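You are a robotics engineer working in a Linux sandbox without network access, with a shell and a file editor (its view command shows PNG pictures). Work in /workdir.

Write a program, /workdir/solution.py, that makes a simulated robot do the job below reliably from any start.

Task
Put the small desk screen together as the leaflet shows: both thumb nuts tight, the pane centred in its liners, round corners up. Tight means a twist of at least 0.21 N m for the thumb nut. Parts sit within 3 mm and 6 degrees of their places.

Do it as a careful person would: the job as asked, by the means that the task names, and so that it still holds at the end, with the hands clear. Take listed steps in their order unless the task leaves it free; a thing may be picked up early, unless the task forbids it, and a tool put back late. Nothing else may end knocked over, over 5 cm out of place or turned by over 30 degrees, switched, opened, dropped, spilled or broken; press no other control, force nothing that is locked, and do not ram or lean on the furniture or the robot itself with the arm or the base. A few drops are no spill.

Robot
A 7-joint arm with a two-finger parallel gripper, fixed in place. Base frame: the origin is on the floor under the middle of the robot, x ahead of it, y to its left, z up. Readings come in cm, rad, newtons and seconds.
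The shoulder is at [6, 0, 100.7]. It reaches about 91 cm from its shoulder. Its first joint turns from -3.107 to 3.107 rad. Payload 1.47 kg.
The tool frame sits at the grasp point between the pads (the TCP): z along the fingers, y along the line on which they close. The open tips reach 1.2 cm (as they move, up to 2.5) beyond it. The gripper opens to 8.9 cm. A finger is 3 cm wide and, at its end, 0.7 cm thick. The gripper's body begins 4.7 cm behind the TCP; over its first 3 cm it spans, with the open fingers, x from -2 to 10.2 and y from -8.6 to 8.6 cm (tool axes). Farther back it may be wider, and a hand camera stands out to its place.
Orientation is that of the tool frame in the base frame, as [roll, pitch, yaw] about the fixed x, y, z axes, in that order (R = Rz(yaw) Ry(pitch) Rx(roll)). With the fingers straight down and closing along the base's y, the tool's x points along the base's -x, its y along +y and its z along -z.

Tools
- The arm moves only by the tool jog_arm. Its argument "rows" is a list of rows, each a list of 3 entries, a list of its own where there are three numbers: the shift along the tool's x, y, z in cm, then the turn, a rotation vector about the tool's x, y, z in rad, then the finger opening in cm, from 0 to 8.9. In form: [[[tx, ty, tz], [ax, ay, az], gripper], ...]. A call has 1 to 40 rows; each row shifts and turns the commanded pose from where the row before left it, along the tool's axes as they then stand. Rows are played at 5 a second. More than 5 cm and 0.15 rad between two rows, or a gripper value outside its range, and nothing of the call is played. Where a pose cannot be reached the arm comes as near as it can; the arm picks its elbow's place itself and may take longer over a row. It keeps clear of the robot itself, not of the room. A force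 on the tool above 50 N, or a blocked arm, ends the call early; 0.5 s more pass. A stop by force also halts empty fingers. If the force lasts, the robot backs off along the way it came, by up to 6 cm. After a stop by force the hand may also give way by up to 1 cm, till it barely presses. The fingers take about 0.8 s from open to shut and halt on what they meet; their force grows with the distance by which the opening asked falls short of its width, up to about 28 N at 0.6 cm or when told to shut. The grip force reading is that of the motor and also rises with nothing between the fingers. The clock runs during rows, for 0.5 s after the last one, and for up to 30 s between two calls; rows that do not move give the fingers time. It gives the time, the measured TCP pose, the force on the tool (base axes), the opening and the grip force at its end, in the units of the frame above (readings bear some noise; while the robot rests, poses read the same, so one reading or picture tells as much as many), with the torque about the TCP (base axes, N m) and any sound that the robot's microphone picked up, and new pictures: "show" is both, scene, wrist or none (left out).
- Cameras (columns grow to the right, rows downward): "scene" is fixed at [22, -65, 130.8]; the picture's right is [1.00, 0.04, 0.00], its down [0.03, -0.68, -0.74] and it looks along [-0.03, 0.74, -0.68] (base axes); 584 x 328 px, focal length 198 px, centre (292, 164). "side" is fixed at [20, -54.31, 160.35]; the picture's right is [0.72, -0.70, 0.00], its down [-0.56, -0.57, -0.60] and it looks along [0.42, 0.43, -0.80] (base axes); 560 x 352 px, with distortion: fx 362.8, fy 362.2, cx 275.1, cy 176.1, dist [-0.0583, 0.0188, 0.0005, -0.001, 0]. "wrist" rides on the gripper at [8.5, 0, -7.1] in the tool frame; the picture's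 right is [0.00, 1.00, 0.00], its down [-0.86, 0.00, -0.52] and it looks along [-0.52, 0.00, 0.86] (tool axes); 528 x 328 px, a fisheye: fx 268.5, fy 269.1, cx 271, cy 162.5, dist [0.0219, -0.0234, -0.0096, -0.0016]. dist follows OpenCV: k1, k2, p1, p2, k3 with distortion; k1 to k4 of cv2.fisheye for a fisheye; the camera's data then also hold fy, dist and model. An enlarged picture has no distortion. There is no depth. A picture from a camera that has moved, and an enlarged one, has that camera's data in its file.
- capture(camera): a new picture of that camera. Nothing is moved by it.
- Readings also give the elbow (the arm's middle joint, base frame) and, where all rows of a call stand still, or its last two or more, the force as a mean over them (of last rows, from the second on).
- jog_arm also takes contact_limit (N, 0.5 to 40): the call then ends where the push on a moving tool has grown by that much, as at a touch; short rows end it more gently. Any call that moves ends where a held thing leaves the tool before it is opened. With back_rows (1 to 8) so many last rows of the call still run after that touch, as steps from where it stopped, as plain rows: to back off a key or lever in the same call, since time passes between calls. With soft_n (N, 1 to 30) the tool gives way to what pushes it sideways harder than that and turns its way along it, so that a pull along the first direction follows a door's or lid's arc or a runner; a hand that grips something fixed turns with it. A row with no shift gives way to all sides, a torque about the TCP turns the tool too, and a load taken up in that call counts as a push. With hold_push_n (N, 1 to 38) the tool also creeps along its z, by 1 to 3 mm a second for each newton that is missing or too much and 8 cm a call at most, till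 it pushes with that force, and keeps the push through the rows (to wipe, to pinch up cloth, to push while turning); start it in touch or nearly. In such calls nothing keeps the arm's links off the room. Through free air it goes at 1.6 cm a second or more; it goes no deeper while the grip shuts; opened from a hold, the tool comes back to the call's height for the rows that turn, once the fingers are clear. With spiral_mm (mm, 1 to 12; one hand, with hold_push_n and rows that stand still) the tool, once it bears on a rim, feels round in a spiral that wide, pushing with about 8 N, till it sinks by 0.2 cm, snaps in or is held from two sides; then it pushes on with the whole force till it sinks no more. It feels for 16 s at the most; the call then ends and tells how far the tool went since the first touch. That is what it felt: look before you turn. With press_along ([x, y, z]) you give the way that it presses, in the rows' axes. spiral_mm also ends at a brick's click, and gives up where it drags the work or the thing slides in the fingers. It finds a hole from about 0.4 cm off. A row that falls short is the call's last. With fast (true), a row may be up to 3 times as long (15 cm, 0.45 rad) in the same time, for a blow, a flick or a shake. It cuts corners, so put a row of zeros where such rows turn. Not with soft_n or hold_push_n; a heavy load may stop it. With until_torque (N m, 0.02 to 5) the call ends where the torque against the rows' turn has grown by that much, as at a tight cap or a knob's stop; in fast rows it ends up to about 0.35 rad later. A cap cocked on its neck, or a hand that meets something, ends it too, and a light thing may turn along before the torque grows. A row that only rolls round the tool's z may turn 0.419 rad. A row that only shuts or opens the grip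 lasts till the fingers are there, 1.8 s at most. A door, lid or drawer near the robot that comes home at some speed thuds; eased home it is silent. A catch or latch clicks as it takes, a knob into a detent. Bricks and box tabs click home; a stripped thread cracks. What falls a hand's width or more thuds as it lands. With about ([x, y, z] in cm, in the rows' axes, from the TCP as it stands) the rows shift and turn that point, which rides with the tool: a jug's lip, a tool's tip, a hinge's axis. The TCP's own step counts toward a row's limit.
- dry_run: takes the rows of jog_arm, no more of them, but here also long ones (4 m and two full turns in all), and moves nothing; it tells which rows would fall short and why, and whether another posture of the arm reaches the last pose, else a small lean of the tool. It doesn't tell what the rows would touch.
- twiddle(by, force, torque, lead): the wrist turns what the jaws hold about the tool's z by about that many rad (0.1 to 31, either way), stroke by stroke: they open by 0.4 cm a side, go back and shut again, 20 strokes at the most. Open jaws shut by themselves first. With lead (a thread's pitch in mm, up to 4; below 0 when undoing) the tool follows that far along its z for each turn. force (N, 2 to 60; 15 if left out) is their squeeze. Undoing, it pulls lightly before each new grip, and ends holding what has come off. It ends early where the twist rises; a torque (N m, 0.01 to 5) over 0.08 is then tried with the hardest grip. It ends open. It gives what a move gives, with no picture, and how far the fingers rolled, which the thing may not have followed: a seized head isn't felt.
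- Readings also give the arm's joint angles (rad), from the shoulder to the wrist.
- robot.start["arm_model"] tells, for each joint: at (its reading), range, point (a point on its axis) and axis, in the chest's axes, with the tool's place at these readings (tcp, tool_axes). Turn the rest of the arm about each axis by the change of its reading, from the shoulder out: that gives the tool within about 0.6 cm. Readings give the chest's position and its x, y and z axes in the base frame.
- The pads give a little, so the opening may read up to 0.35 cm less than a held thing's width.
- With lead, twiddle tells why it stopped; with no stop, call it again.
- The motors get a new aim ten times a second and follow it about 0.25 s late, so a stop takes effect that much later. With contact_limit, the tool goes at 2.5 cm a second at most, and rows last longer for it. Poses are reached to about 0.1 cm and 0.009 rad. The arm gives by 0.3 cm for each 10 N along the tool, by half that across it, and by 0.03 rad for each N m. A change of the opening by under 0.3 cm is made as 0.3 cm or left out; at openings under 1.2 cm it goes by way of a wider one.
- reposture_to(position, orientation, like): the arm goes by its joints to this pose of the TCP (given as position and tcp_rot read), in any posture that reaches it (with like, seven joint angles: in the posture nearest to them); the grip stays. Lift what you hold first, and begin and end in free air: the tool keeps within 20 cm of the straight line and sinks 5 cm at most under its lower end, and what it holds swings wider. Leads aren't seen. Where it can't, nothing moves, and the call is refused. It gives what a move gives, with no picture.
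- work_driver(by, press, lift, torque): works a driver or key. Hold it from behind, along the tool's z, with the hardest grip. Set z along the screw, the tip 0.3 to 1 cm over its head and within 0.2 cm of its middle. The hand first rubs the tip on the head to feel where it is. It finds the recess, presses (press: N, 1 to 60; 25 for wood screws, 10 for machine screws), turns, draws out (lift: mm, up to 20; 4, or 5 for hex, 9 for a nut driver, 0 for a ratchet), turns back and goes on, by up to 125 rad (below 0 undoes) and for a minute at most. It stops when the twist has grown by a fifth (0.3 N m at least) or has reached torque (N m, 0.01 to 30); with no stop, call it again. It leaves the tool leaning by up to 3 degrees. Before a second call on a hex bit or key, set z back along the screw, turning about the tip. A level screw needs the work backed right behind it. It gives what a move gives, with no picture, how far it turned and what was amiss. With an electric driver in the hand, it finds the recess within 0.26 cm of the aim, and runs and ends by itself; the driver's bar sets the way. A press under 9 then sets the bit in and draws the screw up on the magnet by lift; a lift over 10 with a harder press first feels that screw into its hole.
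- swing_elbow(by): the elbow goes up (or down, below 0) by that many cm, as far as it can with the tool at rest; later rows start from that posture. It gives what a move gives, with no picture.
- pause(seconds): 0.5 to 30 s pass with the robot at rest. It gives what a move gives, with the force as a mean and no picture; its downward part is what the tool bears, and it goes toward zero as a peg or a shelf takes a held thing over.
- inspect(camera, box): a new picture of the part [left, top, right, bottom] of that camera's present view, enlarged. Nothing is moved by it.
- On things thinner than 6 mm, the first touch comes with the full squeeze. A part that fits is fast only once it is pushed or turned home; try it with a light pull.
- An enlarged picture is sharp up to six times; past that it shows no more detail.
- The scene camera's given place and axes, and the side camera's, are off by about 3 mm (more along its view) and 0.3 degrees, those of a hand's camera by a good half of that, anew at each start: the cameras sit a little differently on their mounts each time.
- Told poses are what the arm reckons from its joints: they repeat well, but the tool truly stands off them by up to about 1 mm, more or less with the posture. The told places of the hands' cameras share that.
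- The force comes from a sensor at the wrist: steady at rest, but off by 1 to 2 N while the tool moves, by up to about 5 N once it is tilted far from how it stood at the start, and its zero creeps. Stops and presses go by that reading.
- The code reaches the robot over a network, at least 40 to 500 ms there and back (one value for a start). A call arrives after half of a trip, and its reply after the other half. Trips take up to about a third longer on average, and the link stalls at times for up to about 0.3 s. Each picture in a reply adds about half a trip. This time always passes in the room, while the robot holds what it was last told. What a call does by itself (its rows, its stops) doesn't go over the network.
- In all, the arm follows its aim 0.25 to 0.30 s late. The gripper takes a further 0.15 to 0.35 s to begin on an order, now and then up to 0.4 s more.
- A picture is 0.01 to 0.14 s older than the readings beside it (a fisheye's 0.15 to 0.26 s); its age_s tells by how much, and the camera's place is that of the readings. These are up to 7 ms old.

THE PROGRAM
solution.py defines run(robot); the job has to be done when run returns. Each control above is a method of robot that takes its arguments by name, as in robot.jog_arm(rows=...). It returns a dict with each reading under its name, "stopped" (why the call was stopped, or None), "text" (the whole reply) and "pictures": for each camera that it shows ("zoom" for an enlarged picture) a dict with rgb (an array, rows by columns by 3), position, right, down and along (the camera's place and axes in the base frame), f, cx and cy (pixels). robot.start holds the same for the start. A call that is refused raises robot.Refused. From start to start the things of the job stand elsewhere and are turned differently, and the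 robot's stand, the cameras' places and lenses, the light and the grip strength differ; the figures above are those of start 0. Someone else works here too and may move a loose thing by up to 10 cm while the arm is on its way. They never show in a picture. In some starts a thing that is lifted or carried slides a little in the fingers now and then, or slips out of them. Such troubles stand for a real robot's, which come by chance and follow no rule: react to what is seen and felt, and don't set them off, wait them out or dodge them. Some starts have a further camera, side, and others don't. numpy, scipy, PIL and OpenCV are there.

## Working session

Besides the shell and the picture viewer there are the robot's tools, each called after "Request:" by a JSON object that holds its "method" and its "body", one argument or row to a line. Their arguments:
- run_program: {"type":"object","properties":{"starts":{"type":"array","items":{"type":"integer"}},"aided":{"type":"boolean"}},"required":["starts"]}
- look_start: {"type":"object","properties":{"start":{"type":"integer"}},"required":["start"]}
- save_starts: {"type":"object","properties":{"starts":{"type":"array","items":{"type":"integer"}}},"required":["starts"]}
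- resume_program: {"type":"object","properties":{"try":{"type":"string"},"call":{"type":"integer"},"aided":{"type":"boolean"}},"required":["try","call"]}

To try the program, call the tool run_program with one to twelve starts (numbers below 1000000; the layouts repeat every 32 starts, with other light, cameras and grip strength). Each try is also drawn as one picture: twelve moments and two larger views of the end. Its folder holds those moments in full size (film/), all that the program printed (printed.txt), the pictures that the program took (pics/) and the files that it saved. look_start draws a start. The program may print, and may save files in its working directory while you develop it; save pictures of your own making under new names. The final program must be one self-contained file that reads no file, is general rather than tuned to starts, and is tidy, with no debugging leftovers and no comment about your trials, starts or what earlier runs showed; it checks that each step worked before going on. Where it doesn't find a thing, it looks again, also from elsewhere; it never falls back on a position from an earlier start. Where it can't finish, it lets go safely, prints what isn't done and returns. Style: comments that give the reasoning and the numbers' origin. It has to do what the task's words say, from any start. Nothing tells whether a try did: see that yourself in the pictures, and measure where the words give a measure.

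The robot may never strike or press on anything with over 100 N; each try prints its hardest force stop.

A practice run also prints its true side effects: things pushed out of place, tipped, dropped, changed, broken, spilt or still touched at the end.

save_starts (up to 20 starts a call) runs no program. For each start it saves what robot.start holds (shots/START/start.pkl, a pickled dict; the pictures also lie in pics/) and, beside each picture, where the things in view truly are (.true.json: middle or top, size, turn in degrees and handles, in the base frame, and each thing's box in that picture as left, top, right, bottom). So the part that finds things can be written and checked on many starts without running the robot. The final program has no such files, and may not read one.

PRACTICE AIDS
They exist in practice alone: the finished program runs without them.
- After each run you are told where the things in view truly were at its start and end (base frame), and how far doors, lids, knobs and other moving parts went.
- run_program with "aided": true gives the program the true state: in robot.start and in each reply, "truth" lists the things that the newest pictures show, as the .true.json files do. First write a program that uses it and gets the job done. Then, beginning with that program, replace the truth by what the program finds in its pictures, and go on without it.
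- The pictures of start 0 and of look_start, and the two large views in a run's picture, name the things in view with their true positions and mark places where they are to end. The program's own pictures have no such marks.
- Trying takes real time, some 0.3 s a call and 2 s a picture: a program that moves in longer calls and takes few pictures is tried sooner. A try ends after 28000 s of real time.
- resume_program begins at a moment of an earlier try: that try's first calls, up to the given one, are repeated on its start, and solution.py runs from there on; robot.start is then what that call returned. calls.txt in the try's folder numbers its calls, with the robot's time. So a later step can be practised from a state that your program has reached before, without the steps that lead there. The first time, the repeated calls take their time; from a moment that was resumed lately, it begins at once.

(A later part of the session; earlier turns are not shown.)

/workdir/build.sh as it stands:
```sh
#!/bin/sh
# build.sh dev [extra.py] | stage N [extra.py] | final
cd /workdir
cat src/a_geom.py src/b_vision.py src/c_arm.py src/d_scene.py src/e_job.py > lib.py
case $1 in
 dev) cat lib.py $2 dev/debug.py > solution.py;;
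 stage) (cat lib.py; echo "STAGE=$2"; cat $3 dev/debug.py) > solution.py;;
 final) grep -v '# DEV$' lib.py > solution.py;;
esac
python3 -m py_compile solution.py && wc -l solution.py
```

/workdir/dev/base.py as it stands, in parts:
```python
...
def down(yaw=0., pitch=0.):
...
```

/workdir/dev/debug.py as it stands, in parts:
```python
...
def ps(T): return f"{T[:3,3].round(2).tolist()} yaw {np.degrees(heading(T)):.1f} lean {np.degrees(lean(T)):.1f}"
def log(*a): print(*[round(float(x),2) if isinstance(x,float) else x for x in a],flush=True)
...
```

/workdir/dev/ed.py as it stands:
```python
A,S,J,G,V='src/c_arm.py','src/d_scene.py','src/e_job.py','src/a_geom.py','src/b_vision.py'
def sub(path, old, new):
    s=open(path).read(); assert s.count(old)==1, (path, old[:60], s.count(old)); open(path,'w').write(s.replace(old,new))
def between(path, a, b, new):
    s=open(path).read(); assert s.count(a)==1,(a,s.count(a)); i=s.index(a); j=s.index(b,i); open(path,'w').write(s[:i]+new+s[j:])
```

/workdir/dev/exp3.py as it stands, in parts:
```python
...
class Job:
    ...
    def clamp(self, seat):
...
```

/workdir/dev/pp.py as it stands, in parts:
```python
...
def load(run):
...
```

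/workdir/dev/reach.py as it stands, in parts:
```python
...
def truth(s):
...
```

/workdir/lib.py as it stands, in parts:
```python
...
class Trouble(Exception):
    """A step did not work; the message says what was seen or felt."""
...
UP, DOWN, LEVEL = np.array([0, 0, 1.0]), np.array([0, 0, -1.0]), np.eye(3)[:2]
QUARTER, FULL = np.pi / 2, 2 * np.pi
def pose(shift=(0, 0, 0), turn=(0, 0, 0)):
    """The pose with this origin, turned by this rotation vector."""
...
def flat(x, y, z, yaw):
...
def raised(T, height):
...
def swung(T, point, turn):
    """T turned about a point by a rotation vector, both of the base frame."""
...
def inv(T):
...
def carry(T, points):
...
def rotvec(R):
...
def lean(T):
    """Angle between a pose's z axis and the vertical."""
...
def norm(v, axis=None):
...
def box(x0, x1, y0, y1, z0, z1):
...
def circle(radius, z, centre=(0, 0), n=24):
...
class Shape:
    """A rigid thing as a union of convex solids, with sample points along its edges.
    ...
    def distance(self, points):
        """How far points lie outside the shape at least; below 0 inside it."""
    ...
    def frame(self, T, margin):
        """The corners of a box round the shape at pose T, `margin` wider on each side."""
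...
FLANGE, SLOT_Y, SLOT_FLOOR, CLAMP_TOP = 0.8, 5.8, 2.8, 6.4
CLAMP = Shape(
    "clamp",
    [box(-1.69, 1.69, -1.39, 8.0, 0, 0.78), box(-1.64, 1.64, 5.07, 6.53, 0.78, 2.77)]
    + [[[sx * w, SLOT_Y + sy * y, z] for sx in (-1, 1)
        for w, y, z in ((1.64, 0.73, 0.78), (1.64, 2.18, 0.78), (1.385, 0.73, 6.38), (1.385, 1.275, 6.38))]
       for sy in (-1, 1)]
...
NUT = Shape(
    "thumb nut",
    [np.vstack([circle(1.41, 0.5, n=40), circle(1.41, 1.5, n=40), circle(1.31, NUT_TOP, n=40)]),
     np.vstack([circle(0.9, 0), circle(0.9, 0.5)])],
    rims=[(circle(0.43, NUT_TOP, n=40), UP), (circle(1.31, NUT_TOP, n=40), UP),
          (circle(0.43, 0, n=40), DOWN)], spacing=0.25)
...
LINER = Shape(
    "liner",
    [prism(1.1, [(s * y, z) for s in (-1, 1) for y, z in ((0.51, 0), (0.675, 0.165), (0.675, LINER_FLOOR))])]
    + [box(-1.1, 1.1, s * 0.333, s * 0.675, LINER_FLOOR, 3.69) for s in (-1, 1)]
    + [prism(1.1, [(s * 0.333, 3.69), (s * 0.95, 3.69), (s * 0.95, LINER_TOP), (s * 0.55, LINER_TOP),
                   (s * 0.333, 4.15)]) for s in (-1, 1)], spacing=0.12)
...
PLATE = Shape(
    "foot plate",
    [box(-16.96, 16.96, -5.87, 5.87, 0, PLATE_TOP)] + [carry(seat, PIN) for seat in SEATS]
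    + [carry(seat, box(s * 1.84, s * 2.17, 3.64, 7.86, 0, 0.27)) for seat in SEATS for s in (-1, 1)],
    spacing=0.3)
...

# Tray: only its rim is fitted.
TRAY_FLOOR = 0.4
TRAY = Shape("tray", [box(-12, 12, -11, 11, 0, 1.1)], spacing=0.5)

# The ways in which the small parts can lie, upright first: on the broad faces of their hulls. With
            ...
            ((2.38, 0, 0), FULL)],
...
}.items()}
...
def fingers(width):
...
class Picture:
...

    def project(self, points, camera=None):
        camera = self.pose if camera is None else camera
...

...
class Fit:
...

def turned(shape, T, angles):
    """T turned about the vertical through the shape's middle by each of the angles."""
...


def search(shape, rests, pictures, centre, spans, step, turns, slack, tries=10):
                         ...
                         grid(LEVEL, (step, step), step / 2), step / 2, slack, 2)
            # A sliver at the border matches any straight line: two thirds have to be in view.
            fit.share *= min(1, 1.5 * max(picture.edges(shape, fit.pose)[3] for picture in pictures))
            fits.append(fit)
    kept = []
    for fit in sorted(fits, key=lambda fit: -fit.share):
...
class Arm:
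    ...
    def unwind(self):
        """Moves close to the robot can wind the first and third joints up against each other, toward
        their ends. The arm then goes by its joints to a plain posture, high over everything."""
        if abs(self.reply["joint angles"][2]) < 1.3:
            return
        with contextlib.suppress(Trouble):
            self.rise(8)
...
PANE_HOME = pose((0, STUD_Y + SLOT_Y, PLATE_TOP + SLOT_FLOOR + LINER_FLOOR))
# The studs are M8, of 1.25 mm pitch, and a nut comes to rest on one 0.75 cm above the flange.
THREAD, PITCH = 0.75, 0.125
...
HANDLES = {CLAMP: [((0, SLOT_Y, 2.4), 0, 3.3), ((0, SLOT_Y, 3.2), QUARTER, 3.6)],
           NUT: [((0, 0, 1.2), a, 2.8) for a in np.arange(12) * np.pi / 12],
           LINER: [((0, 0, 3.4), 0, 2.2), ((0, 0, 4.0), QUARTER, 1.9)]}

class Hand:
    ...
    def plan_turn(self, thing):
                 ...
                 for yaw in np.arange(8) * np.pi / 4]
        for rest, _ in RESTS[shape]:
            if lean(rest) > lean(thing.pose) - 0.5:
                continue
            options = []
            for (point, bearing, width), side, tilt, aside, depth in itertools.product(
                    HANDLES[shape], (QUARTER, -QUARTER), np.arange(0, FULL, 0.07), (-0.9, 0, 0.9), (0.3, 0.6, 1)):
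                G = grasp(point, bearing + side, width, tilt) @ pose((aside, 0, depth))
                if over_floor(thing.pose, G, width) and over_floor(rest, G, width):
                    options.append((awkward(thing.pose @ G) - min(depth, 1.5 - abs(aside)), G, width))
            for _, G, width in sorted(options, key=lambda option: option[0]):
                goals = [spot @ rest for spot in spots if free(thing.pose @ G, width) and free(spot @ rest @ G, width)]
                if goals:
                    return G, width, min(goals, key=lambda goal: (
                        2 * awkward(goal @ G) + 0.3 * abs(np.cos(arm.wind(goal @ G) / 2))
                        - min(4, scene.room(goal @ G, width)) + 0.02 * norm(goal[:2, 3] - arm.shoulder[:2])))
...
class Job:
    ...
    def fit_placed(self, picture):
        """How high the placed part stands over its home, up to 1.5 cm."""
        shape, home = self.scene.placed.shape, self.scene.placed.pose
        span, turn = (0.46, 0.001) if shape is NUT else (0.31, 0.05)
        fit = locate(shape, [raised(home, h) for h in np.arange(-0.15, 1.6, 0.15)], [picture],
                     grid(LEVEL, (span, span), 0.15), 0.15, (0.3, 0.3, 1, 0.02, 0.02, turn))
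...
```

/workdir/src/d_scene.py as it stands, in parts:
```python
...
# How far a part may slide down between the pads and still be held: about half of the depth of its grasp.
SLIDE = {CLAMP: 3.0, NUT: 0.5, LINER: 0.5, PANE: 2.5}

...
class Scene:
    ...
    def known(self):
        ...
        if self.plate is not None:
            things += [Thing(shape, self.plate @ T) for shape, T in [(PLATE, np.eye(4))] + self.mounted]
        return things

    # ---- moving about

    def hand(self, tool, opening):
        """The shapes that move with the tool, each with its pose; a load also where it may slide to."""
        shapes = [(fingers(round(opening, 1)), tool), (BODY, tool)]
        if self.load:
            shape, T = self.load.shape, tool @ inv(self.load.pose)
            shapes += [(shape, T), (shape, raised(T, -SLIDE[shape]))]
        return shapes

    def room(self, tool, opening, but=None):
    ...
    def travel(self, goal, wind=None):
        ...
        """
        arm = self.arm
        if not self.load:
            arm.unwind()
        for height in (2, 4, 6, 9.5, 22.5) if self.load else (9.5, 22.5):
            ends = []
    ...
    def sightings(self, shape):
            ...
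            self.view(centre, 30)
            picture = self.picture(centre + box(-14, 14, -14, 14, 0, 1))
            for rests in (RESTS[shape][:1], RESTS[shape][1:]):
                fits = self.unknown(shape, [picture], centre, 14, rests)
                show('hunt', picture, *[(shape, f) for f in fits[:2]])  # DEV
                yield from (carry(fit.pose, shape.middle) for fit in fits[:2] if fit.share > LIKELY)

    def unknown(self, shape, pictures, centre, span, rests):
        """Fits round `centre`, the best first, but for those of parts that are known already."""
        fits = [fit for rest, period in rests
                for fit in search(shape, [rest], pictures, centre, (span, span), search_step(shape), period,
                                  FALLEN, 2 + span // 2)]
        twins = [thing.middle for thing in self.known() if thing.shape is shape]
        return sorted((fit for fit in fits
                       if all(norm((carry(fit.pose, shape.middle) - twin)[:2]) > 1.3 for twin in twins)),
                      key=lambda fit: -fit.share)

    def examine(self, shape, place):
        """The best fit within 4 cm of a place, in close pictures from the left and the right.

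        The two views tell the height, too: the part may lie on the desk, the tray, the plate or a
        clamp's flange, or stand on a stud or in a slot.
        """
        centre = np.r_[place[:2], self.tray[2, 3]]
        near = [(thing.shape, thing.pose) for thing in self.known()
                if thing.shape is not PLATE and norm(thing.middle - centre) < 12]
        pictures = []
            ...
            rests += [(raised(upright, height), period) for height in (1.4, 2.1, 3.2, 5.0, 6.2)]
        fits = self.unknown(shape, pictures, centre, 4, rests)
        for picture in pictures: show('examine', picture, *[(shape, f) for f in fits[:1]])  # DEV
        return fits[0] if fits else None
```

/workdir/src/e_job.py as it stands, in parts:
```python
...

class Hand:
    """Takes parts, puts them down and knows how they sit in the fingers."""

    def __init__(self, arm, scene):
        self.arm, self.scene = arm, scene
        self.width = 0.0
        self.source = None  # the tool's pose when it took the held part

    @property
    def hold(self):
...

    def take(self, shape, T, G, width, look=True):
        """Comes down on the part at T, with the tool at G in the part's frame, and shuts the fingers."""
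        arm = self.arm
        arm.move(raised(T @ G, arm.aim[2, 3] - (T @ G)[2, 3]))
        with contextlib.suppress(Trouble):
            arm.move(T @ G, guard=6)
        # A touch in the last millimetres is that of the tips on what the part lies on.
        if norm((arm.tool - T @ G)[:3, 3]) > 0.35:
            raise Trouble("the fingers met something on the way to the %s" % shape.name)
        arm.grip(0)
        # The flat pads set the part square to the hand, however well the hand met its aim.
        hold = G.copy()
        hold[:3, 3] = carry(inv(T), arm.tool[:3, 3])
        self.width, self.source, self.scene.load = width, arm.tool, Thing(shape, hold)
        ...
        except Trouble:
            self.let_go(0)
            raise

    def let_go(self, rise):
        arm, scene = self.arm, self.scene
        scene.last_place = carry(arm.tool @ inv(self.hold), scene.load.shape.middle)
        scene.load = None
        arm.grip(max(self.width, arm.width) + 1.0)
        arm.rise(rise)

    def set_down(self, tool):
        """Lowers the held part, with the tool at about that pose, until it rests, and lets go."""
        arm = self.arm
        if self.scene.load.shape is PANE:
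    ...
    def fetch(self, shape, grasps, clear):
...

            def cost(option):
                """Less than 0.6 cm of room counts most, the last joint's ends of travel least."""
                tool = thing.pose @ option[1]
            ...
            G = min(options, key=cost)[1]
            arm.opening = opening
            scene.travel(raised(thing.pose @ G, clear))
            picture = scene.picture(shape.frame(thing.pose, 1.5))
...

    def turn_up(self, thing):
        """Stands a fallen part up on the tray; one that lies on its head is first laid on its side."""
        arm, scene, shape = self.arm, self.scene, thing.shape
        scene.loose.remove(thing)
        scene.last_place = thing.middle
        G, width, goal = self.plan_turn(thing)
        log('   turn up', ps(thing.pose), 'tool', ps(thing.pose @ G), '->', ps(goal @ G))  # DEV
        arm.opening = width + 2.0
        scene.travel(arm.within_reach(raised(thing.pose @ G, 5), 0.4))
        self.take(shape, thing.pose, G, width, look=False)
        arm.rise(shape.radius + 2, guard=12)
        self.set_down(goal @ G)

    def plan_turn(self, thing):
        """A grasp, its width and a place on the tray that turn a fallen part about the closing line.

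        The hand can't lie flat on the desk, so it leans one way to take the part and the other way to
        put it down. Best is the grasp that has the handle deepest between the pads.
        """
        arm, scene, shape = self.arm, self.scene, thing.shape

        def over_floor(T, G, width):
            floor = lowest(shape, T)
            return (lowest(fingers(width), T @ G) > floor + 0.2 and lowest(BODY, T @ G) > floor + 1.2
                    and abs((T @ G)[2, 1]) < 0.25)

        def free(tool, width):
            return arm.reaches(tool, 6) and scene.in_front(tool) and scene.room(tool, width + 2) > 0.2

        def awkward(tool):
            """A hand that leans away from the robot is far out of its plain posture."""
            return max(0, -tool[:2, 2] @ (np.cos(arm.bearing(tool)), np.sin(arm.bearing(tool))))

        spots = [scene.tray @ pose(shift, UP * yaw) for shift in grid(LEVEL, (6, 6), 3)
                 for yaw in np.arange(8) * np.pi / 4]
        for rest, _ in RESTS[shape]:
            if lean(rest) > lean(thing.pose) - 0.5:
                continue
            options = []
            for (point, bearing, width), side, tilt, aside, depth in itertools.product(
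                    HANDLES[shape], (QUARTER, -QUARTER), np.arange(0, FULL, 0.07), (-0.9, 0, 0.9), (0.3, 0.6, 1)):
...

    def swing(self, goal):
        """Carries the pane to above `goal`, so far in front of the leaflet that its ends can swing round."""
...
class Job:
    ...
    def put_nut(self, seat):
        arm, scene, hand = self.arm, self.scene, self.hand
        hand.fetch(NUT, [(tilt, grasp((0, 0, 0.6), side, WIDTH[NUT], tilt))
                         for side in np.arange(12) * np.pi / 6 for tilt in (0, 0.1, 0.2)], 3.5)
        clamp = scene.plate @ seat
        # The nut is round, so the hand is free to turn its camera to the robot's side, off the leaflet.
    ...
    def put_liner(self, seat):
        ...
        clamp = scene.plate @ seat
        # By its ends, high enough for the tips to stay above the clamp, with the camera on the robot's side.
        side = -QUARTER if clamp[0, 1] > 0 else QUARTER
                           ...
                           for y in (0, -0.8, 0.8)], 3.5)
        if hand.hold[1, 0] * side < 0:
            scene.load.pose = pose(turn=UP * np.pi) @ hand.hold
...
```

```bash
cd /workdir && cp -r src src_v3 && python3 - <<'EOF'
exec(open('dev/ed.py').read())
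# --- geometry: the tray's rim as an obstacle
sub(G,'''# Tray: only its rim is fitted.
TRAY_FLOOR = 0.4
TRAY = Shape("tray", [box(-12, 12, -11, 11, 0, 1.1)], spacing=0.5)
''','''# Tray: only its outline is fitted. The rim, which is in the fingers' way, stands on the tray's floor.
TRAY_FLOOR = 0.4
TRAY = Shape("tray", [box(-12, 12, -11, 11, 0, 1.1)], spacing=0.5)
RIM = Shape("rim", [side for s in (-1, 1) for side in (box(s * 11.6, s * 12, -11, 11, 0, 0.7),
                                                       box(-12, 12, s * 10.6, s * 11, 0, 0.7))], spacing=0.3)
''')
# --- vision
sub(V,'''    def project(self, points, camera=None):''','''    def ignore(self, shape, T):
        """Blanks out the edges of a thing that is known, so that they draw no search to them."""
        for pixel in self.edges(shape, T)[1]:
            cv2.circle(self.mask, tuple(pixel.astype(int).tolist()), 4, 0, -1)

    def project(self, points, camera=None):''')
sub(V,'''def turned(shape, T, angles):''','''def in_view(shape, fit, pictures):
    """The fit, marked down if under two thirds of it show: a sliver matches any straight line."""
    fit.share *= min(1, 1.5 * max(picture.edges(shape, fit.pose)[3] for picture in pictures))
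    return fit


def tilt_to_fit(shape, fit, pictures, step):
    """The fit of a part that may lean on something: it is tilted every way for as long as that gains."""
    axes = [axis / norm(axis) for axis in grid(np.eye(3), (1, 1, 1), 1) if axis.any()]
    for _ in range(5):
        middle = carry(fit.pose, shape.middle)
        starts = [fit.pose] + [swung(fit.pose, middle, angle * axis) for angle in (0.15, 0.32, 0.5) for axis in axes]
        new = in_view(shape, locate(shape, starts, pictures, grid(np.eye(3), [4.1 * step] * 3, step), step,
                                    (1, 1, 1, 0.3, 0.3, 0.3), 6), pictures)
        if new.share < fit.share + 0.01:
            break
        fit = new
    # With so much freedom a chance fit scores about 0.1 more.
    return Fit(fit.pose, fit.share - 0.1, fit.count)


def turned(shape, T, angles):''')
sub(V,'''            # A sliver at the border matches any straight line: two thirds have to be in view.
            fit.share *= min(1, 1.5 * max(picture.edges(shape, fit.pose)[3] for picture in pictures))
            fits.append(fit)
''','''            fits.append(in_view(shape, fit, pictures))
''')
# --- arm
sub(A,'''        """Moves close to the robot can wind the first and third joints up against each other, toward
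        their ends. The arm then goes by its joints to a plain posture, high over everything."""
        if abs(self.reply["joint angles"][2]) < 1.3:
            return
''','''        """Moves close to the robot can wind the first and third joints up against each other, and a
        steep lean can flip the wrist. The arm then goes by its joints to a plain posture, high up."""
        angles = self.reply["joint angles"]
        if abs(angles[2]) < 1.3 and abs(angles[4]) < 1.8 and angles[5] > -0.3:
            return
''')
# --- scene
sub(S,'SLIDE = {CLAMP: 3.0, NUT: 0.5, LINER: 0.5, PANE: 2.5}','SLIDE = {CLAMP: 3.0, NUT: 0.6, LINER: 1.4, PANE: 2.5}')
sub(S,'''            things += [Thing(shape, self.plate @ T) for shape, T in [(PLATE, np.eye(4))] + self.mounted]
        return things
''','''            things += [Thing(shape, self.plate @ T) for shape, T in [(PLATE, np.eye(4))] + self.mounted]
            things.append(Thing(RIM, self.tray))
        return things

    def free_spots(self, margin):
        """Level places on the tray, and on the desk toward the plate, that far from all that is known."""
        between = (self.tray[:3, 3] + self.plate[:3, 3]) / 2 - (5, 0, 0)
        spots = np.vstack([carry(self.tray, grid(LEVEL, (6, 6), 3)), between + grid(LEVEL, (8, 12), 4)])
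        spots[:, 2] = self.tray[2, 3]
        for thing in self.known():
            spots = spots[thing.shape.distance(carry(inv(thing.pose), spots)) > margin]
        return spots - TRAY_FLOOR * UP * (TRAY.distance(carry(inv(self.tray), spots)) > 1)[:, None]
''')
sub(S,'''        arm = self.arm
        arm.opening = OPEN
        outward =''','''        arm = self.arm
        # The fingers show in the picture: they are kept out of the target's way.
        arm.opening = 1.5 if aside else OPEN
        outward =''')
sub(S,'''            picture = self.picture(centre + box(-14, 14, -14, 14, 0, 1))
            for rests in (RESTS[shape][:1], RESTS[shape][1:]):
                fits = self.unknown(shape, [picture], centre, 14, rests)
''','''            picture = self.picture(centre + box(-14, 14, -14, 14, 0, 1))
            for thing in self.known():
                picture.ignore(thing.shape, thing.pose)
            for rests in (RESTS[shape][:1], RESTS[shape][1:]):
                fits = self.unknown(shape, [picture], centre, 14, rests)
''')
between(S,'    def unknown(self','    def examine(self','''    def unknown(self, shape, pictures, centre, span, rests):
        """Fits round `centre` that are not those of known things, the best first."""
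        return self.sifted(shape, [fit for rest, period in rests for fit in search(
            shape, [rest], pictures, centre, (span, span), search_step(shape), period, FALLEN, 2 + span // 2)])

    def sifted(self, shape, fits):
        """The fits, the best first, but for those that lie on a known part, in one or under the desk."""
        def clashes(T, thing):
            if thing.shape is shape and norm((carry(T, shape.middle) - thing.middle)[:2]) < 1.3:
                return True
            return np.mean(thing.shape.distance(carry(inv(thing.pose) @ T, shape.points)) < -0.3) > 0.15

        return sorted((fit for fit in fits if lowest(shape, fit.pose) > self.tray[2, 3] - 1.2
                       and not any(clashes(fit.pose, thing) for thing in self.known())), key=lambda fit: -fit.share)

''')
sub(S,'''                if thing.shape is not PLATE and norm(thing.middle - centre) < 12]''','''                if thing.shape in SLIDE and norm(thing.middle - centre) < 12]''')
sub(S,'''        fits = self.unknown(shape, pictures, centre, 4, rests)
''','''        fits = self.unknown(shape, pictures, centre, 4, rests)
        if fits and fits[0].share < VERY_SURE:
            tilted = [tilt_to_fit(shape, fit, pictures, search_step(shape) / 2) for fit in fits[:5]]
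            fits = self.sifted(shape, fits + tilted)
''')
EOF
grep -n 'self.plate, tray, pane' src/d_scene.py
```

```text
198:        self.plate, tray, pane = self.find_big(PLATE, TRAY, PANE)
```

```bash
cd /workdir && python3 - <<'EOF'
exec(open('dev/ed.py').read())
sub(J,'''        self.source = None  # the tool's pose when it took the held part
''','''        self.source = None  # the tool's pose when it took the held part
        self.missed = []  # its poses in the grasps that failed
''')
between(J,'    def take(self, shape','        arm.grip(0)\n','''    def take(self, shape, T, G, width, look=True):
        """Comes down on the part at T, with the tool at G in the part's frame, and shuts the fingers."""
        arm, tool = self.arm, T @ G
        self.missed.append(tool)
        # As nearly straight down as it can while the pads stay parallel to the part's faces.
        way = UP - tool[2, 1] * tool[:3, 1]
        arm.move(pose(way * (arm.aim[2, 3] - tool[2, 3]) / way[2]) @ tool)
        with contextlib.suppress(Trouble):
            arm.move(tool, guard=6)
        # A touch in the last millimetres is that of the tips on what the part lies on.
        if norm((arm.tool - tool)[:3, 3]) > 0.35:
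            raise Trouble("the fingers met something on the way to the %s" % shape.name)
''')
sub(J,'''            self.let_go(0)
            raise

''','''            self.let_go(0)
            raise
        self.missed.pop()

    def strain(self, tool, opening, thing=None):
        """How ill a pose suits to take `thing` or put a part down. Less than 0.6 cm of room counts
        most, then that it failed before; the last joint's ends of travel count least."""
        again = sum(norm((tool - other)[:3, 3]) < 0.5 and norm(rotvec(inv(tool) @ other)) < 0.3
                    for other in self.missed)
        return (2 * max(0, 0.6 - self.scene.room(tool, opening, thing)) + 0.4 * again
                + 0.3 * (not self.scene.in_front(tool)) + 0.05 * abs(np.cos(self.arm.wind(tool) / 2)))

''')
between(J,'''
            def cost(option):''','''            arm.opening = opening
''','''            options = [(cost, G) for cost, G in grasps if arm.reaches(thing.pose @ G, clear + 1)]
            if not options:
                raise Trouble("the %s cannot be reached" % shape.name)
            _, G = min(options, key=lambda option: option[0] + self.strain(thing.pose @ option[1], opening, thing))
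''')
between(J,'    def turn_up(self','    def swing(self','''    def turn_up(self, thing):
        """Stands a fallen part up on a free spot; one that lies on its head is first laid on its side."""
        arm, scene, shape = self.arm, self.scene, thing.shape
        scene.loose.remove(thing)
        scene.last_place = thing.middle
        G, goal = self.plan_turn(thing)
        log('   turn up', ps(thing.pose), 'tool', ps(thing.pose @ G), '->', ps(goal @ G))  # DEV
        arm.opening = pinch(shape, G) + 1.4
        scene.travel(arm.within_reach(raised(thing.pose @ G, 5), 0.4))
        self.take(shape, thing.pose, G, pinch(shape, G), look=False)
        arm.rise(shape.radius + 2, guard=12)
        self.set_down(goal @ G)

    def plan_turn(self, thing):
        """A grasp for a fallen part and a pose to put it down in, turned about the closing line.

        The hand can't lie flat on the desk, so it leans one way to take the part and the other way to
        put it down. Best is the grasp that has the handle deepest between the pads.
        """
        arm, shape = self.arm, thing.shape

        def over_floor(T, G, width):
            floor = lowest(shape, T)
            return (lowest(fingers(width), T @ G) > floor + 0.2 and lowest(BODY, T @ G) > floor + 1.2
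                    and abs((T @ G)[2, 1]) < 0.6)

        def cost(T, G):
            """The hand leans best across the arm: along it, it needs more reach or a stretched wrist."""
            tool = T @ G
            if not arm.reaches(tool, 6):
                return np.inf
            along = tool[:2, 2] @ (np.cos(arm.bearing(tool)), np.sin(arm.bearing(tool)))
            return self.strain(tool, pinch(shape, G) + 1.4) + 0.5 * abs(along) + abs(tool[2, 1])

        spots = [pose(spot, UP * yaw) for spot in self.scene.free_spots(shape.radius + 1.5)
                 for yaw in np.arange(8) * np.pi / 4]
        for rest in (rest for rest, _ in RESTS[shape] if lean(rest) < lean(thing.pose) - 0.2):
            options = []
            for (point, bearing, width), side, tilt, aside, depth in itertools.product(
                    HANDLES[shape], (QUARTER, -QUARTER), np.arange(0, FULL, 0.07), (-0.9, 0, 0.9), (0.3, 0.6, 1)):
                G = grasp(point, bearing + side, width, tilt) @ pose((aside, 0, depth))
                if over_floor(thing.pose, G, width) and over_floor(rest, G, width):
                    # Among equals, the hand that leans least in the steeper of its two poses.
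                    steep = max((T @ G)[2, 2] for T in (thing.pose, rest))
                    options.append((cost(thing.pose, G) - min(depth, 1.5 - abs(aside)) + 0.5 * steep, G))
            for total, G in sorted(options, key=lambda option: option[0])[:12]:
                costs = [cost(spot @ rest, G) - 0.05 * min(4, self.scene.room(spot @ rest @ G, OPEN))
                         for spot in spots]
                if total + min(costs, default=np.inf) < np.inf:
                    return G, spots[np.argmin(costs)] @ rest
        raise Trouble("the fallen %s cannot be turned up" % shape.name)

''')
sub(J,'''

class Hand:
''','''

def pinch(shape, G):
    """What a shape measures between the pads, 3 cm wide, with the tool at G in its frame."""
    x, y, z = carry(inv(G), shape.points).T
    return 2 * abs(y[(abs(x) < 1.5) & (abs(z) < 2.4)]).max(initial=0)


class Hand:
''')
sub(J,'''        hand.fetch(NUT, [(tilt, grasp((0, 0, 0.6), side, WIDTH[NUT], tilt))
                         for side in np.arange(12) * np.pi / 6 for tilt in (0, 0.1, 0.2)], 3.5)
''','''        # Down to the collar; in a tight spot higher up, or with the pads off its middle.
        hand.fetch(NUT, [(tilt + 0.4 * (z + abs(x)), pose(turn=UP * side) @ grasp((x, 0, z + tilt), 0, WIDTH[NUT], tilt))
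                         for side in np.arange(12) * np.pi / 6 for tilt in (0, 0.1, 0.2)
                         for x, z in ((0, 0.35), (0, 0.8), (-0.8, 0.35), (0.8, 0.35))], 3.5)
''')
between(J,'''        # By its ends, high enough''','''        if hand.hold[1, 0] * side''','''        # By its ends, with the camera on the robot's side; leaning only if the reach needs it.
        side = -QUARTER if clamp[0, 1] > 0 else QUARTER
        tilt = next((t for t in np.arange(0, 0.4, 0.02)
                     if arm.reaches(clamp @ POCKET @ grasp((0, 0, LIPS), side, WIDTH[LINER], t), 3.5)), 0.4)
        # The pads are 1.2 cm wider than the liner, so in a tight spot they can sit off its middle.
        hand.fetch(LINER, [(t - tilt + 0.3 * abs(y), grasp((0, y, LIPS - PROUD + 1.3 * t), way, WIDTH[LINER], t))
                           for way in (-QUARTER, QUARTER) for t in tilt + np.arange(0, 0.2, 0.04)
                           for y in (0, -0.8, 0.8)], 5)
''')
EOF
sed -n '/def put_liner/,/---- 4/p' src/e_job.py
```

```text
    def put_liner(self, seat):
        arm, scene, hand = self.arm, self.scene, self.hand
        clamp = scene.plate @ seat
        # By its ends, with the camera on the robot's side; leaning only if the reach needs it.
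        side = -QUARTER if clamp[0, 1] > 0 else QUARTER
        tilt = next((t for t in np.arange(0, 0.4, 0.02)
                     if arm.reaches(clamp @ POCKET @ grasp((0, 0, LIPS), side, WIDTH[LINER], t), 3.5)), 0.4)
        # The pads are 1.2 cm wider than the liner, so in a tight spot they can sit off its middle.
        hand.fetch(LINER, [(t - tilt + 0.3 * abs(y), grasp((0, y, LIPS - PROUD + 1.3 * t), way, WIDTH[LINER], t))
                           for way in (-QUARTER, QUARTER) for t in tilt + np.arange(0, 0.2, 0.04)
                           for y in (0, -0.8, 0.8)], 5)
        if hand.hold[1, 0] * side < 0:
            scene.load.pose = pose(turn=UP * np.pi) @ hand.hold
        pictures = hand.two_views(raised(clamp @ POCKET @ hand.hold, 5.2), 3.2,
                                  carry(clamp, box(-2.5, 2.5, 2, 8.5, 1, 7)), [(NUT, raised(clamp, FLANGE))])
        home = measure(CLAMP, clamp, pictures, (0, SLOT_Y, 6)) @ POCKET
        self.release(hand.lower(home, CLAMP_TOP - SLOT_FLOOR, 0.4))

    def check_liner(self, seat):
        home = self.scene.placed.pose
        height = self.fit_placed(self.look_at_placed(3, [(CLAMP, home @ inv(POCKET))]))
        if height < 0.2:
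            return True
        self.take_again(raised(home, height), WIDTH[LINER] + 1.2)
        self.arm.feel(height + 0.8, 15)
        self.hand.let_go(0)
        return False

    # ---- 4: the pane into the liners
```

```bash
cd /workdir && python3 - <<'EOF'
exec(open('dev/ed.py').read())
between(J,'''        pictures = hand.two_views(raised(clamp @ POCKET @ hand.hold, 5.2), 3.2,''','''    # ---- 4: the pane''','''        entry = CLAMP_TOP - SLOT_FLOOR
        pictures = hand.two_views(raised(clamp @ POCKET @ hand.hold, entry + SLIDE[LINER] + 0.8), 3.2,
                                  carry(clamp, box(-2.5, 2.5, 2, 8.5, 1, 7)), [(NUT, raised(clamp, FLANGE))])
        clamp = measure(CLAMP, clamp, pictures, (0, SLOT_Y, 6))
        home = raised(hand.lower(raised(clamp @ POCKET, PROUD), entry - PROUD, 0.4), -PROUD)
        scene.load.pose = raised(hand.hold, LIPS - lowest(fingers(WIDTH[LINER]), hand.hold))
        self.release(home)

    def check_liner(self, seat):
        """A liner that stands proud is taken by its lips and pushed home."""
        home = self.scene.placed.pose
        height = self.fit_placed(self.look_at_placed(3.5, [(CLAMP, home @ inv(POCKET))]))
        if height < 0.2:
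            return True
        self.take_again(raised(home, height), WIDTH[LINER] + 1.2)
        self.arm.feel(height + 0.8, 15)
        self.hand.let_go(0)
        return False

''')
sub(J,'''# The studs are M8''','''# Fingertips at the height LIPS on a liner stay 0.2 cm over the clamp when it is home. That is a
# weak hold, so it is carried in a deeper one and first put in only so far that it stands PROUD.
LIPS, PROUD = CLAMP_TOP - SLOT_FLOOR + 0.2, 2.0
# The studs are M8''')
sub(J,'''        """How high the placed part stands over its home, up to 1.5 cm."""''','''        """How high the placed part stands over its home, up to 2.5 cm."""''')
sub(J,'np.arange(-0.15, 1.6, 0.15)','np.arange(-0.15, 2.6, 0.15)')
EOF
./build.sh dev && cat dev/pp.py | head -20 && cat > dev/t_turn.py <<'EOF'
import sys,time,pickle; sys.path.insert(0,'/workdir'); sys.path.insert(0,'/workdir/dev')
import lib
from lib import *
lib.log=lambda *a:None
class R:
    def __init__(s,st): s.start=st
import glob,json
def make(n):
    st=pickle.load(open(f'/workdir/shots/{n}/start.pkl','rb'))
    job=Job(R(st)); return job
EOF
ls shots | head -40 | tr '\n' ' '; sed -n 1,40p dev/reach.py
```

```text
1758 solution.py
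import pickle,sys
sys.path.insert(0,'/workdir')
from lib import *
SH={s.name:s for s in globals().values() if isinstance(s,Shape)}
np.set_printoptions(precision=2,suppress=True,linewidth=200)
def ps(T): return f"{T[:3,3].round(2).tolist()} yaw {np.degrees(heading(T)):.1f} lean {np.degrees(lean(T)):.1f}"
def load(run):
    out=[]
    for p in pickle.load(open(f'/workdir/runs/{run}/pics.pkl','rb')):
        P=Picture(p['data'],[(SH[n] if n in SH else fingers(round(p['width'],1)),T) for n,T in p['blockers']]);P.tool=p['tool'];P.rec=p;P.tag=p['tag'];out.append(P)
    return out
0 1 10 11 12 13 14 15 16 17 18 19 2 20 21 22 23 24 25 26 27 28 29 3 30 31 4 5 6 7 8 9 import sys,json,glob,pickle
sys.path.insert(0,'/workdir')
from lib import *
import lib
lib.log=lambda *a:None
np.set_printoptions(precision=2,suppress=True,linewidth=200)
def truth(s):
    T={}
    for f in glob.glob(f'/workdir/shots/{s}/**/*.true.json',recursive=True):
        d=json.load(open(f)); d=d if isinstance(d,list) else d.get('things',d)
        for t in d: T.setdefault(t['name'],t)
    return T
class R: pass
def job(s):
    r=R(); r.start=pickle.load(open(f'/workdir/shots/{s}/start.pkl','rb')); j=Job(r); T=truth(s)
    p,q=T['screen foot plate'],T['frosted pane']
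    j.scene.plate=flat(*p['centre'][:2],75.2,np.radians(p['yaw'])); j.scene.pane=Thing(PANE,flat(*q['centre'][:2],76.2,np.radians(q['yaw'])))
    return j
if __name__=='__main__':
  for s in range(32):
    j=job(s);a=j.arm;T=j.scene.pane.pose
    rows=[(np.degrees(np.pi-lean(G)),a.spare(T@G),a.spare(raised(T@G,6)),a.spare(j.pane_home(G)@G),a.spare(raised(j.pane_home(G)@G,5))) for G in j.pane_grasps()]
    rows=np.array(rows); ok=rows[:,1:].min(1)>0.7
    best=rows[rows[:,1:].min(1).argmax()]
    print(s,'first',rows[ok][0] if ok.any() else None,'best',best, j.robot.start['position'],j.robot.start['joint angles'][:3])
```

```bash
cd /workdir && python3 - <<'EOF'
import sys; sys.path.insert(0,'dev')
from reach import *
T=truth(0); 
for k,v in T.items(): print(k,{a:b for a,b in v.items() if a in('centre','size','yaw')})
EOF
cat > dev/t_turn.py <<'EOF'
import sys,time; sys.path.insert(0,'/workdir/dev')
from reach import *
rng=np.random.default_rng(int(sys.argv[1]))
for s in range(int(sys.argv[1]),32,4):
    j=job(s); T=truth(s); tr=[v for k,v in T.items() if 'tray' in k][0]; sc=j.scene
    sc.tray=flat(*tr['centre'][:2],75.4,np.radians(tr['yaw'])); sc.backdrop=sc.plate[0,3]+14
    for shape,k in ((LINER,1),(LINER,2),(LINER,3),(NUT,1),(NUT,2),(CLAMP,1),(CLAMP,3)):
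        f=rng.uniform(0,1); p=(1-f)*sc.tray[:3,3]+f*sc.plate[:3,3]+np.r_[rng.uniform(-8,3),0,0]; p[2]=75.4
        if PLATE.distance(carry(inv(sc.plate),p[None]))[0]<0: p[2]=75.8
        th=Thing(shape,flat(*p,rng.uniform(0,6.28))@RESTS[shape][k][0]); t=time.time()
        try:
            G,goal=j.hand.plan_turn(th); a,b=th.pose@G,goal@G
            rad=lambda tool: tool[:2,2]@(np.cos(j.arm.bearing(tool)),np.sin(j.arm.bearing(tool)))
            print(s,shape.name[-5:],k,'w %.1f'%pinch(shape,G),'leans %.0f %.0f radial %.1f %.1f'%(180-np.degrees(lean(a)),180-np.degrees(lean(b)),rad(a),rad(b)),'room %.1f %.1f'%(sc.room(a,pinch(shape,G)+1.4),sc.room(b,4)),'->lean %.0f'%np.degrees(lean(goal)),goal[:3,3],'t %.0f'%(time.time()-t))
        except Trouble as e: print(s,shape.name,k,e,p,'t %.0f'%(time.time()-t))
EOF
(timeout 280 python3 dev/t_turn.py 0 > /tmp/a.txt 2>&1 & timeout 280 python3 dev/t_turn.py 1 > /tmp/b.txt 2>&1; wait; head -30 /tmp/a.txt; head -22 /tmp/b.txt)
```

```text
screen foot plate {'centre': [67.2, -21.6, 76.5], 'size': [34.0, 11.8, 3.0], 'yaw': -65.0}
screen clamp {'centre': [71.8, 20.1, 78.6], 'size': [3.4, 9.4, 6.4], 'yaw': -84.0}
clamp liner {'centre': [61.8, 22.3, 77.6], 'size': [2.2, 1.9, 4.5], 'yaw': -78.0}
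frosted pane {'centre': [62.0, -48.5, 84.7], 'size': [30.0, 0.6, 17.0], 'yaw': 4.0}
thumb nut {'centre': [61.9, 11.8, 76.2], 'size': [2.8, 2.8, 1.6], 'yaw': -90.0}
parts tray {'centre': [68.3, 14.3, 75.5], 'size': [24.0, 22.0, 1.1], 'yaw': -90.0}
/workdir/lib.py:253: RuntimeWarning: invalid value encountered in sqrt
  return np.sqrt(5.5 ** 2 - (width / 2 - 0.9) ** 2) - 3.0
0 liner 1 w 2.2 leans 6 79 radial -0.0 0.0 room 0.4 2.0 ->lean 0 [70.75 -3.65 75.  ] t 1
0 liner 2 w 1.9 leans 15 75 radial -0.2 0.0 room 3.7 1.2 ->lean 0 [70.75 -3.65 75.  ] t 0
0 liner 3 the fallen liner cannot be turned up [67.66 -7.48 75.4 ] t 1
0 thumb nut 1 the fallen thumb nut cannot be turned up [ 68.25 -19.27  75.8 ] t 1
0 thumb nut 2 the fallen thumb nut cannot be turned up [ 59.73 -16.48  75.8 ] t 2
Traceback (most recent call last):
  File "/workdir/dev/t_turn.py", line 12, in <module>
    G,goal=j.hand.plan_turn(th); a,b=th.pose@G,goal@G
           ~~~~~~~~~~~~~~~~^^^^
  File "/workdir/lib.py", line 1259, in plan_turn
    options.append((cost(thing.pose, G) - min(depth, 1.5 - abs(aside)) + 0.5 * steep, G))
                    ~~~~^^^^^^^^^^^^^^^
  File "/workdir/lib.py", line 1247, in cost
    return self.strain(tool, pinch(shape, G) + 1.4) + 0.5 * abs(along) + abs(tool[2, 1])
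           ~~~~~~~~~~~^^^^^^^^^^^^^^^^^^^^^^^^^^^^^
  File "/workdir/lib.py", line 1161, in strain
    return (2 * max(0, 0.6 - self.scene.room(tool, opening, thing)) + 0.4 * again
                             ~~~~~~~~~~~~~~~^^^^^^^^^^^^^^^^^^^^^^
  File "/workdir/lib.py", line 826, in room
    return min(shape.distance(carry(inv(T), np.vstack(points))).min() for shape, T in self.hand(tool, opening))
                                                                                      ~~~~~~~~~^^^^^^^^^^^^^^^
  File "/workdir/lib.py", line 814, in hand
    shapes = [(fingers(round(opening, 1)), tool), (BODY, tool)]
               ~~~~~~~^^^^^^^^^^^^^^^^^^^
  File "/workdir/lib.py", line 261, in fingers
    return Shape("fingers", [[[sx * half, side * (inner + y), z] for thick, half, z in pair
Traceback (most recent call last):
  File "/workdir/dev/t_turn.py", line 5, in <module>
    j=job(s); T=truth(s); tr=[v for k,v in T.items() if 'tray' in k][0]; sc=j.scene
                             ~~~~~~~~~~~~~~~~~~~~~~~~~~~~~~~~~~~~~~~^^^
IndexError: list index out of range
```

```bash
cd /workdir && python3 - <<'EOF'
exec(open('dev/ed.py').read())
sub(J,'''           LINER: [((0, 0, 3.4), 0, 2.2), ((0, 0, 4.0), QUARTER, 1.9)]}''','''           LINER: [((0, 0, 3.4), 0, 2.2), ((0, 0, 4.0), QUARTER, 1.9), ((0, 0, 1.0), 0, 2.2)]}''')
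sub(J,'''        """Stands a fallen part up on a free spot; one that lies on its head is first laid on its side."""''',
'''        """Stands a fallen part up on a free spot; where that takes two moves, this is the first."""''')
between(J,'''        for rest in (rest for rest, _ in RESTS''','''        raise Trouble("the fallen''','''        for rest, _ in RESTS[shape]:
            options = []
            for (point, bearing, width), side, tilt, aside, depth in itertools.product(
                    HANDLES[shape], (QUARTER, -QUARTER), np.arange(0, FULL, 0.07), (-0.9, 0, 0.9), (0.3, 0.6, 1)):
                G = grasp(point, bearing + side, width, tilt) @ pose((aside, 0, depth))
                if over_floor(thing.pose, G, width) and over_floor(rest, G, width) and pinch(shape, G) < width + 1:
                    steep = max((T @ G)[2, 2] for T in (thing.pose, rest))
                    options.append((cost(thing.pose, G) + 1.5 * steep - min(depth, 1.5 - abs(aside)), G))
            for total, G in sorted(options, key=lambda option: option[0])[:12]:
                # Of the spots that suit, one near the robot, where it can take the part in any way.
                costs = [cost(spot @ rest, G) + 0.02 * norm(spot[:3, 3] - arm.shoulder) for spot in spots]
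                if total + min(costs, default=np.inf) < np.inf:
                    return G, spots[np.argmin(costs)] @ rest
''')
sub(J,'''        put it down. Best is the grasp that has the handle deepest between the pads.''','''        put it down. Best is a grasp that leans little and has the handle deep between the pads.''')
EOF
./build.sh dev; sed -i "s/tr=\[v for k,v in T.items() if 'tray' in k\]\[0\]; sc=j.scene/sc=j.scene; tr=([v for k,v in T.items() if 'tray' in k] or [dict(centre=sc.plate[:3,3]+(0,35,0),yaw=0)])[0]/" dev/t_turn.py
(timeout 280 python3 dev/t_turn.py 0 > /tmp/a.txt 2>&1 & timeout 280 python3 dev/t_turn.py 1 > /tmp/b.txt 2>&1; wait; head -21 /tmp/a.txt; head -14 /tmp/b.txt; grep -c . /tmp/a.txt /tmp/b.txt; grep -h cannot /tmp/a.txt /tmp/b.txt)
```

```text
1757 solution.py
0 liner 1 w 2.2 leans 45 40 radial -0.3 0.1 room 0.1 0.7 ->lean 0 [62.3  8.3 75.4] t 0
0 liner 2 w 1.9 leans 15 75 radial -0.2 0.1 room 3.7 1.2 ->lean 0 [62.3  8.3 75.4] t 0
0 liner 3 w 2.2 leans 72 23 radial 0.3 0.0 room 0.6 1.8 ->lean 85 [54.75 -1.4  75.66] t 1
0 b nut 1 w 2.8 leans 1 1 radial 0.0 0.0 room 0.9 0.9 ->lean 90 [53.95 -3.65 76.41] t 3
0 thumb nut 2 the fallen thumb nut cannot be turned up [ 59.73 -16.48  75.8 ] t 3
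0 clamp 1 w 4.1 leans 34 59 radial 0.5 0.1 room 0.6 1.9 ->lean 0 [68.61 11.3  75.4 ] t 0
0 clamp 3 w 3.3 leans 63 36 radial 0.1 -0.1 room 0.5 3.1 ->lean 0 [65.3  14.61 75.4 ] t 0
4 liner 1 w 2.2 leans 45 40 radial 0.4 -0.0 room 3.1 1.2 ->lean 0 [50.1 -0.2 75. ] t 0
4 liner 2 w 1.9 leans 27 63 radial -0.4 -0.0 room 0.5 3.7 ->lean 0 [50.1 -0.2 75. ] t 0
4 liner 3 w 2.2 leans 72 23 radial 0.8 -0.0 room 1.9 2.5 ->lean 85 [50.1   2.05 75.66] t 1
4 b nut 1 w 2.8 leans 1 1 radial 0.0 0.0 room 0.6 5.3 ->lean 90 [49.3  -0.2  76.41] t 3
4 thumb nut 2 the fallen thumb nut cannot be turned up [60.88  0.05 75.4 ] t 3
4 clamp 1 w 4.2 leans 26 67 radial -0.4 0.0 room 0.8 2.5 ->lean 0 [53.41  3.8  75.  ] t 0
4 clamp 3 w 3.4 leans 67 32 radial 0.9 0.0 room 0.7 1.1 ->lean 0 [50.1 -3.5 75. ] t 0
8 liner 1 w 2.2 leans 30 55 radial -0.3 0.1 room 1.1 2.5 ->lean 0 [45.2 -5.5 75. ] t 1
8 liner 2 w 1.9 leans 50 40 radial 0.3 0.1 room 0.9 0.6 ->lean 0 [45.2 -5.5 75. ] t 1
8 liner 3 w 2.2 leans 72 23 radial 0.9 0.0 room 0.7 1.8 ->lean 85 [45.2  -3.25 75.66] t 1
8 b nut 1 w 2.8 leans 21 21 radial 0.1 0.0 room 0.5 4.5 ->lean 90 [45.2  -4.7  76.41] t 3
8 thumb nut 2 the fallen thumb nut cannot be turned up [51.85  0.24 75.4 ] t 3
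8 clamp 1 w 3.9 leans 26 67 radial -0.4 0.2 room 1.1 1.5 ->lean 0 [41.9 -9.5 75. ] t 0
8 clamp 3 w 3.4 leans 32 67 radial 0.3 -0.2 room 0.6 2.0 ->lean 0 [ 45.2 -12.8  75. ] t 0
1 liner 1 w 2.2 leans 10 75 radial -0.1 -0.0 room 0.7 1.8 ->lean 0 [56.5  1.  75. ] t 0
1 liner 2 w 1.9 leans 35 55 radial 0.6 0.0 room 0.7 3.0 ->lean 0 [56.5 -3.  75. ] t 0
1 liner 3 w 2.2 leans 72 23 radial 0.4 -0.0 room 1.1 3.1 ->lean 85 [56.5  -1.25 75.66] t 1
1 b nut 1 w 2.8 leans 1 1 radial 0.0 0.0 room 6.3 3.6 ->lean 90 [55.7   1.   76.41] t 3
1 thumb nut 2 the fallen thumb nut cannot be turned up [70.17  6.96 75.4 ] t 3
1 clamp 1 w 3.8 leans 34 59 radial 0.4 0.0 room 2.2 2.7 ->lean 0 [53.2 -3.  75. ] t 0
1 clamp 3 w 3.3 leans 24 75 radial -0.4 -0.0 room 0.4 1.5 ->lean 0 [56.5 -6.3 75. ] t 0
5 liner 1 w 2.2 leans 45 40 radial 0.3 0.0 room -0.1 4.3 ->lean 0 [48.85  3.5  75.  ] t 0
5 liner 2 w 1.9 leans 50 40 radial 0.7 0.0 room 2.1 4.6 ->lean 0 [48.85  3.5  75.  ] t 0
5 liner 3 w 2.2 leans 72 23 radial 0.4 -0.0 room 0.8 1.9 ->lean 85 [48.85  1.75 75.66] t 1
5 b nut 1 w 2.8 leans 2 2 radial 0.0 0.0 room 1.5 5.0 ->lean 90 [49.65 -0.5  76.41] t 3
5 thumb nut 2 the fallen thumb nut cannot be turned up [62.17 -2.41 75.8 ] t 3
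5 clamp 1 w 3.8 leans 34 59 radial 0.4 -0.0 room 1.1 3.0 ->lean 0 [45.55 -0.5  75.  ] t 0
5 clamp 3 w 3.4 leans 32 67 radial -0.5 0.0 room 0.7 1.6 ->lean 0 [48.85 -3.81 75.  ] t 0
/tmp/a.txt:56
/tmp/b.txt:56
0 thumb nut 2 the fallen thumb nut cannot be turned up [ 59.73 -16.48  75.8 ] t 3
4 thumb nut 2 the fallen thumb nut cannot be turned up [60.88  0.05 75.4 ] t 3
8 thumb nut 2 the fallen thumb nut cannot be turned up [51.85  0.24 75.4 ] t 3
12 thumb nut 2 the fallen thumb nut cannot be turned up [67.48  5.45 75.4 ] t 4
16 thumb nut 2 the fallen thumb nut cannot be turned up [74.1  19.09 75.4 ] t 3
20 thumb nut 2 the fallen thumb nut cannot be turned up [71.19 14.55 75.4 ] t 3
24 thumb nut 2 the fallen thumb nut cannot be turned up [49.66 -2.37 75.8 ] t 3
28 thumb nut 2 the fallen thumb nut cannot be turned up [67.49 21.12 75.4 ] t 3
1 thumb nut 2 the fallen thumb nut cannot be turned up [70.17  6.96 75.4 ] t 3
5 thumb nut 2 the fallen thumb nut cannot be turned up [62.17 -2.41 75.8 ] t 3
9 thumb nut 2 the fallen thumb nut cannot be turned up [59.22 12.67 75.4 ] t 3
13 thumb nut 2 the fallen thumb nut cannot be turned up [59.1  25.09 75.4 ] t 4
17 thumb nut 2 the fallen thumb nut cannot be turned up [65.16 28.49 75.4 ] t 3
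21 thumb nut 2 the fallen thumb nut cannot be turned up [64.81 16.17 75.4 ] t 3
25 thumb nut 2 the fallen thumb nut cannot be turned up [61.96  7.75 75.8 ] t 3
29 thumb nut 2 the fallen thumb nut cannot be turned up [55.22  3.93 75.8 ] t 3
```

```bash
cd /workdir && python3 - <<'EOF'
exec(open('dev/ed.py').read())
sub(J,'NUT: [((0, 0, 1.2), a, 2.8)','NUT: [((0, 0, 1.0), a, 2.8)')
between(J,'        def over_floor(T','        def cost(T, G)','''        def over_floor(T, G, width, fall=0.0):
            floor = lowest(shape, T) - fall
            return (lowest(fingers(width), T @ G) > floor + 0.2 and lowest(BODY, T @ G) > floor + 1.2
                    and abs((T @ G)[2, 1]) < 0.6)

''')
sub(J,'''                if over_floor(thing.pose, G, width) and over_floor(rest, G, width) and pinch(shape, G) < width + 1:
''','''                # The nut is so low that a leaning finger meets the desk first, and it falls the rest.
                if (over_floor(thing.pose, G, width) and over_floor(rest, G, width, 1.2 * (shape is NUT))
                        and pinch(shape, G) < width + 1):
''')
EOF
./build.sh dev; sed -i 's/for shape,k in (.*/for shape,k in ((NUT,1),(NUT,2)):/' dev/t_turn.py
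(timeout 280 python3 dev/t_turn.py 0 > /tmp/a.txt 2>&1 & timeout 280 python3 dev/t_turn.py 1 > /tmp/b.txt 2>&1; wait; head -10 /tmp/a.txt;  grep -h cannot /tmp/a.txt /tmp/b.txt)
```

```text
1759 solution.py
0 b nut 1 w 2.8 leans 58 32 radial -0.4 0.1 room 0.5 1.4 ->lean 0 [62.3 11.3 75.4] t 1
0 b nut 2 w 2.8 leans 0 0 radial -0.0 -0.0 room 6.1 1.2 ->lean 180 [54.75 -3.65 76.6 ] t 4
4 b nut 1 w 2.8 leans 58 32 radial 0.2 -0.0 room 0.7 0.8 ->lean 0 [50.1 -0.2 75. ] t 1
4 b nut 2 w 2.8 leans 0 0 radial -0.0 -0.0 room 1.8 4.4 ->lean 180 [50.1 -0.2 76.6] t 4
8 b nut 1 w 2.8 leans 23 67 radial 0.4 -0.2 room 1.0 1.4 ->lean 0 [45.2 -5.5 75. ] t 1
8 b nut 2 w 2.8 leans 0 0 radial -0.0 -0.0 room 1.5 3.6 ->lean 180 [45.2 -5.5 76.6] t 4
12 b nut 1 w 2.8 leans 58 32 radial -0.0 0.0 room 0.2 2.7 ->lean 0 [55.75  2.8  75.  ] t 1
12 b nut 2 w 2.8 leans 0 0 radial -0.0 -0.0 room 3.8 4.4 ->lean 180 [55.75 -1.2  76.6 ] t 4
16 b nut 1 w 2.8 leans 58 32 radial 0.0 -0.0 room 0.7 0.8 ->lean 0 [58.4 -1.2 75. ] t 1
16 b nut 2 w 2.8 leans 0 0 radial -0.0 -0.0 room 3.8 4.8 ->lean 180 [58.4 -1.2 76.6] t 3
```

```bash
cd /workdir && python3 - <<'EOF'
exec(open('dev/ed.py').read())
sub(J,'NUT: [((0, 0, 1.0), a, 2.8) for a in np.arange(12) * np.pi / 12]','NUT: [((0, 0, z), a, 2.8) for z in (0.6, 1.1) for a in np.arange(12) * np.pi / 12]')
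EOF
./build.sh dev; 
(timeout 280 python3 dev/t_turn.py 0 > /tmp/a.txt 2>&1 & timeout 280 python3 dev/t_turn.py 1 > /tmp/b.txt 2>&1; wait; head -8 /tmp/a.txt;  grep -h cannot /tmp/a.txt /tmp/b.txt)
```

```text
1759 solution.py
0 b nut 1 w 2.8 leans 58 32 radial -0.4 0.1 room 0.5 1.4 ->lean 0 [62.3 11.3 75.4] t 2
0 b nut 2 w 2.8 leans 33 57 radial 0.4 0.1 room 0.8 0.7 ->lean 90 [62.3   7.5  76.81] t 4
4 b nut 1 w 2.8 leans 58 32 radial 0.1 -0.0 room 0.6 0.9 ->lean 0 [50.1 -0.2 75. ] t 2
4 b nut 2 w 2.8 leans 33 57 radial -0.1 0.0 room 1.3 1.4 ->lean 90 [50.1   3.   76.41] t 4
8 b nut 1 w 2.8 leans 23 67 radial 0.4 -0.2 room 1.0 1.5 ->lean 0 [45.2 -5.5 75. ] t 2
8 b nut 2 w 2.8 leans 56 34 radial 0.1 -0.1 room 2.8 2.1 ->lean 90 [45.2  -6.3  76.41] t 4
12 b nut 1 w 2.8 leans 58 32 radial -0.0 0.0 room 0.4 2.7 ->lean 0 [55.75  2.8  75.  ] t 2
12 b nut 2 w 2.8 leans 33 57 radial 0.3 0.0 room 0.8 1.5 ->lean 90 [55.75  2.   76.41] t 4
```

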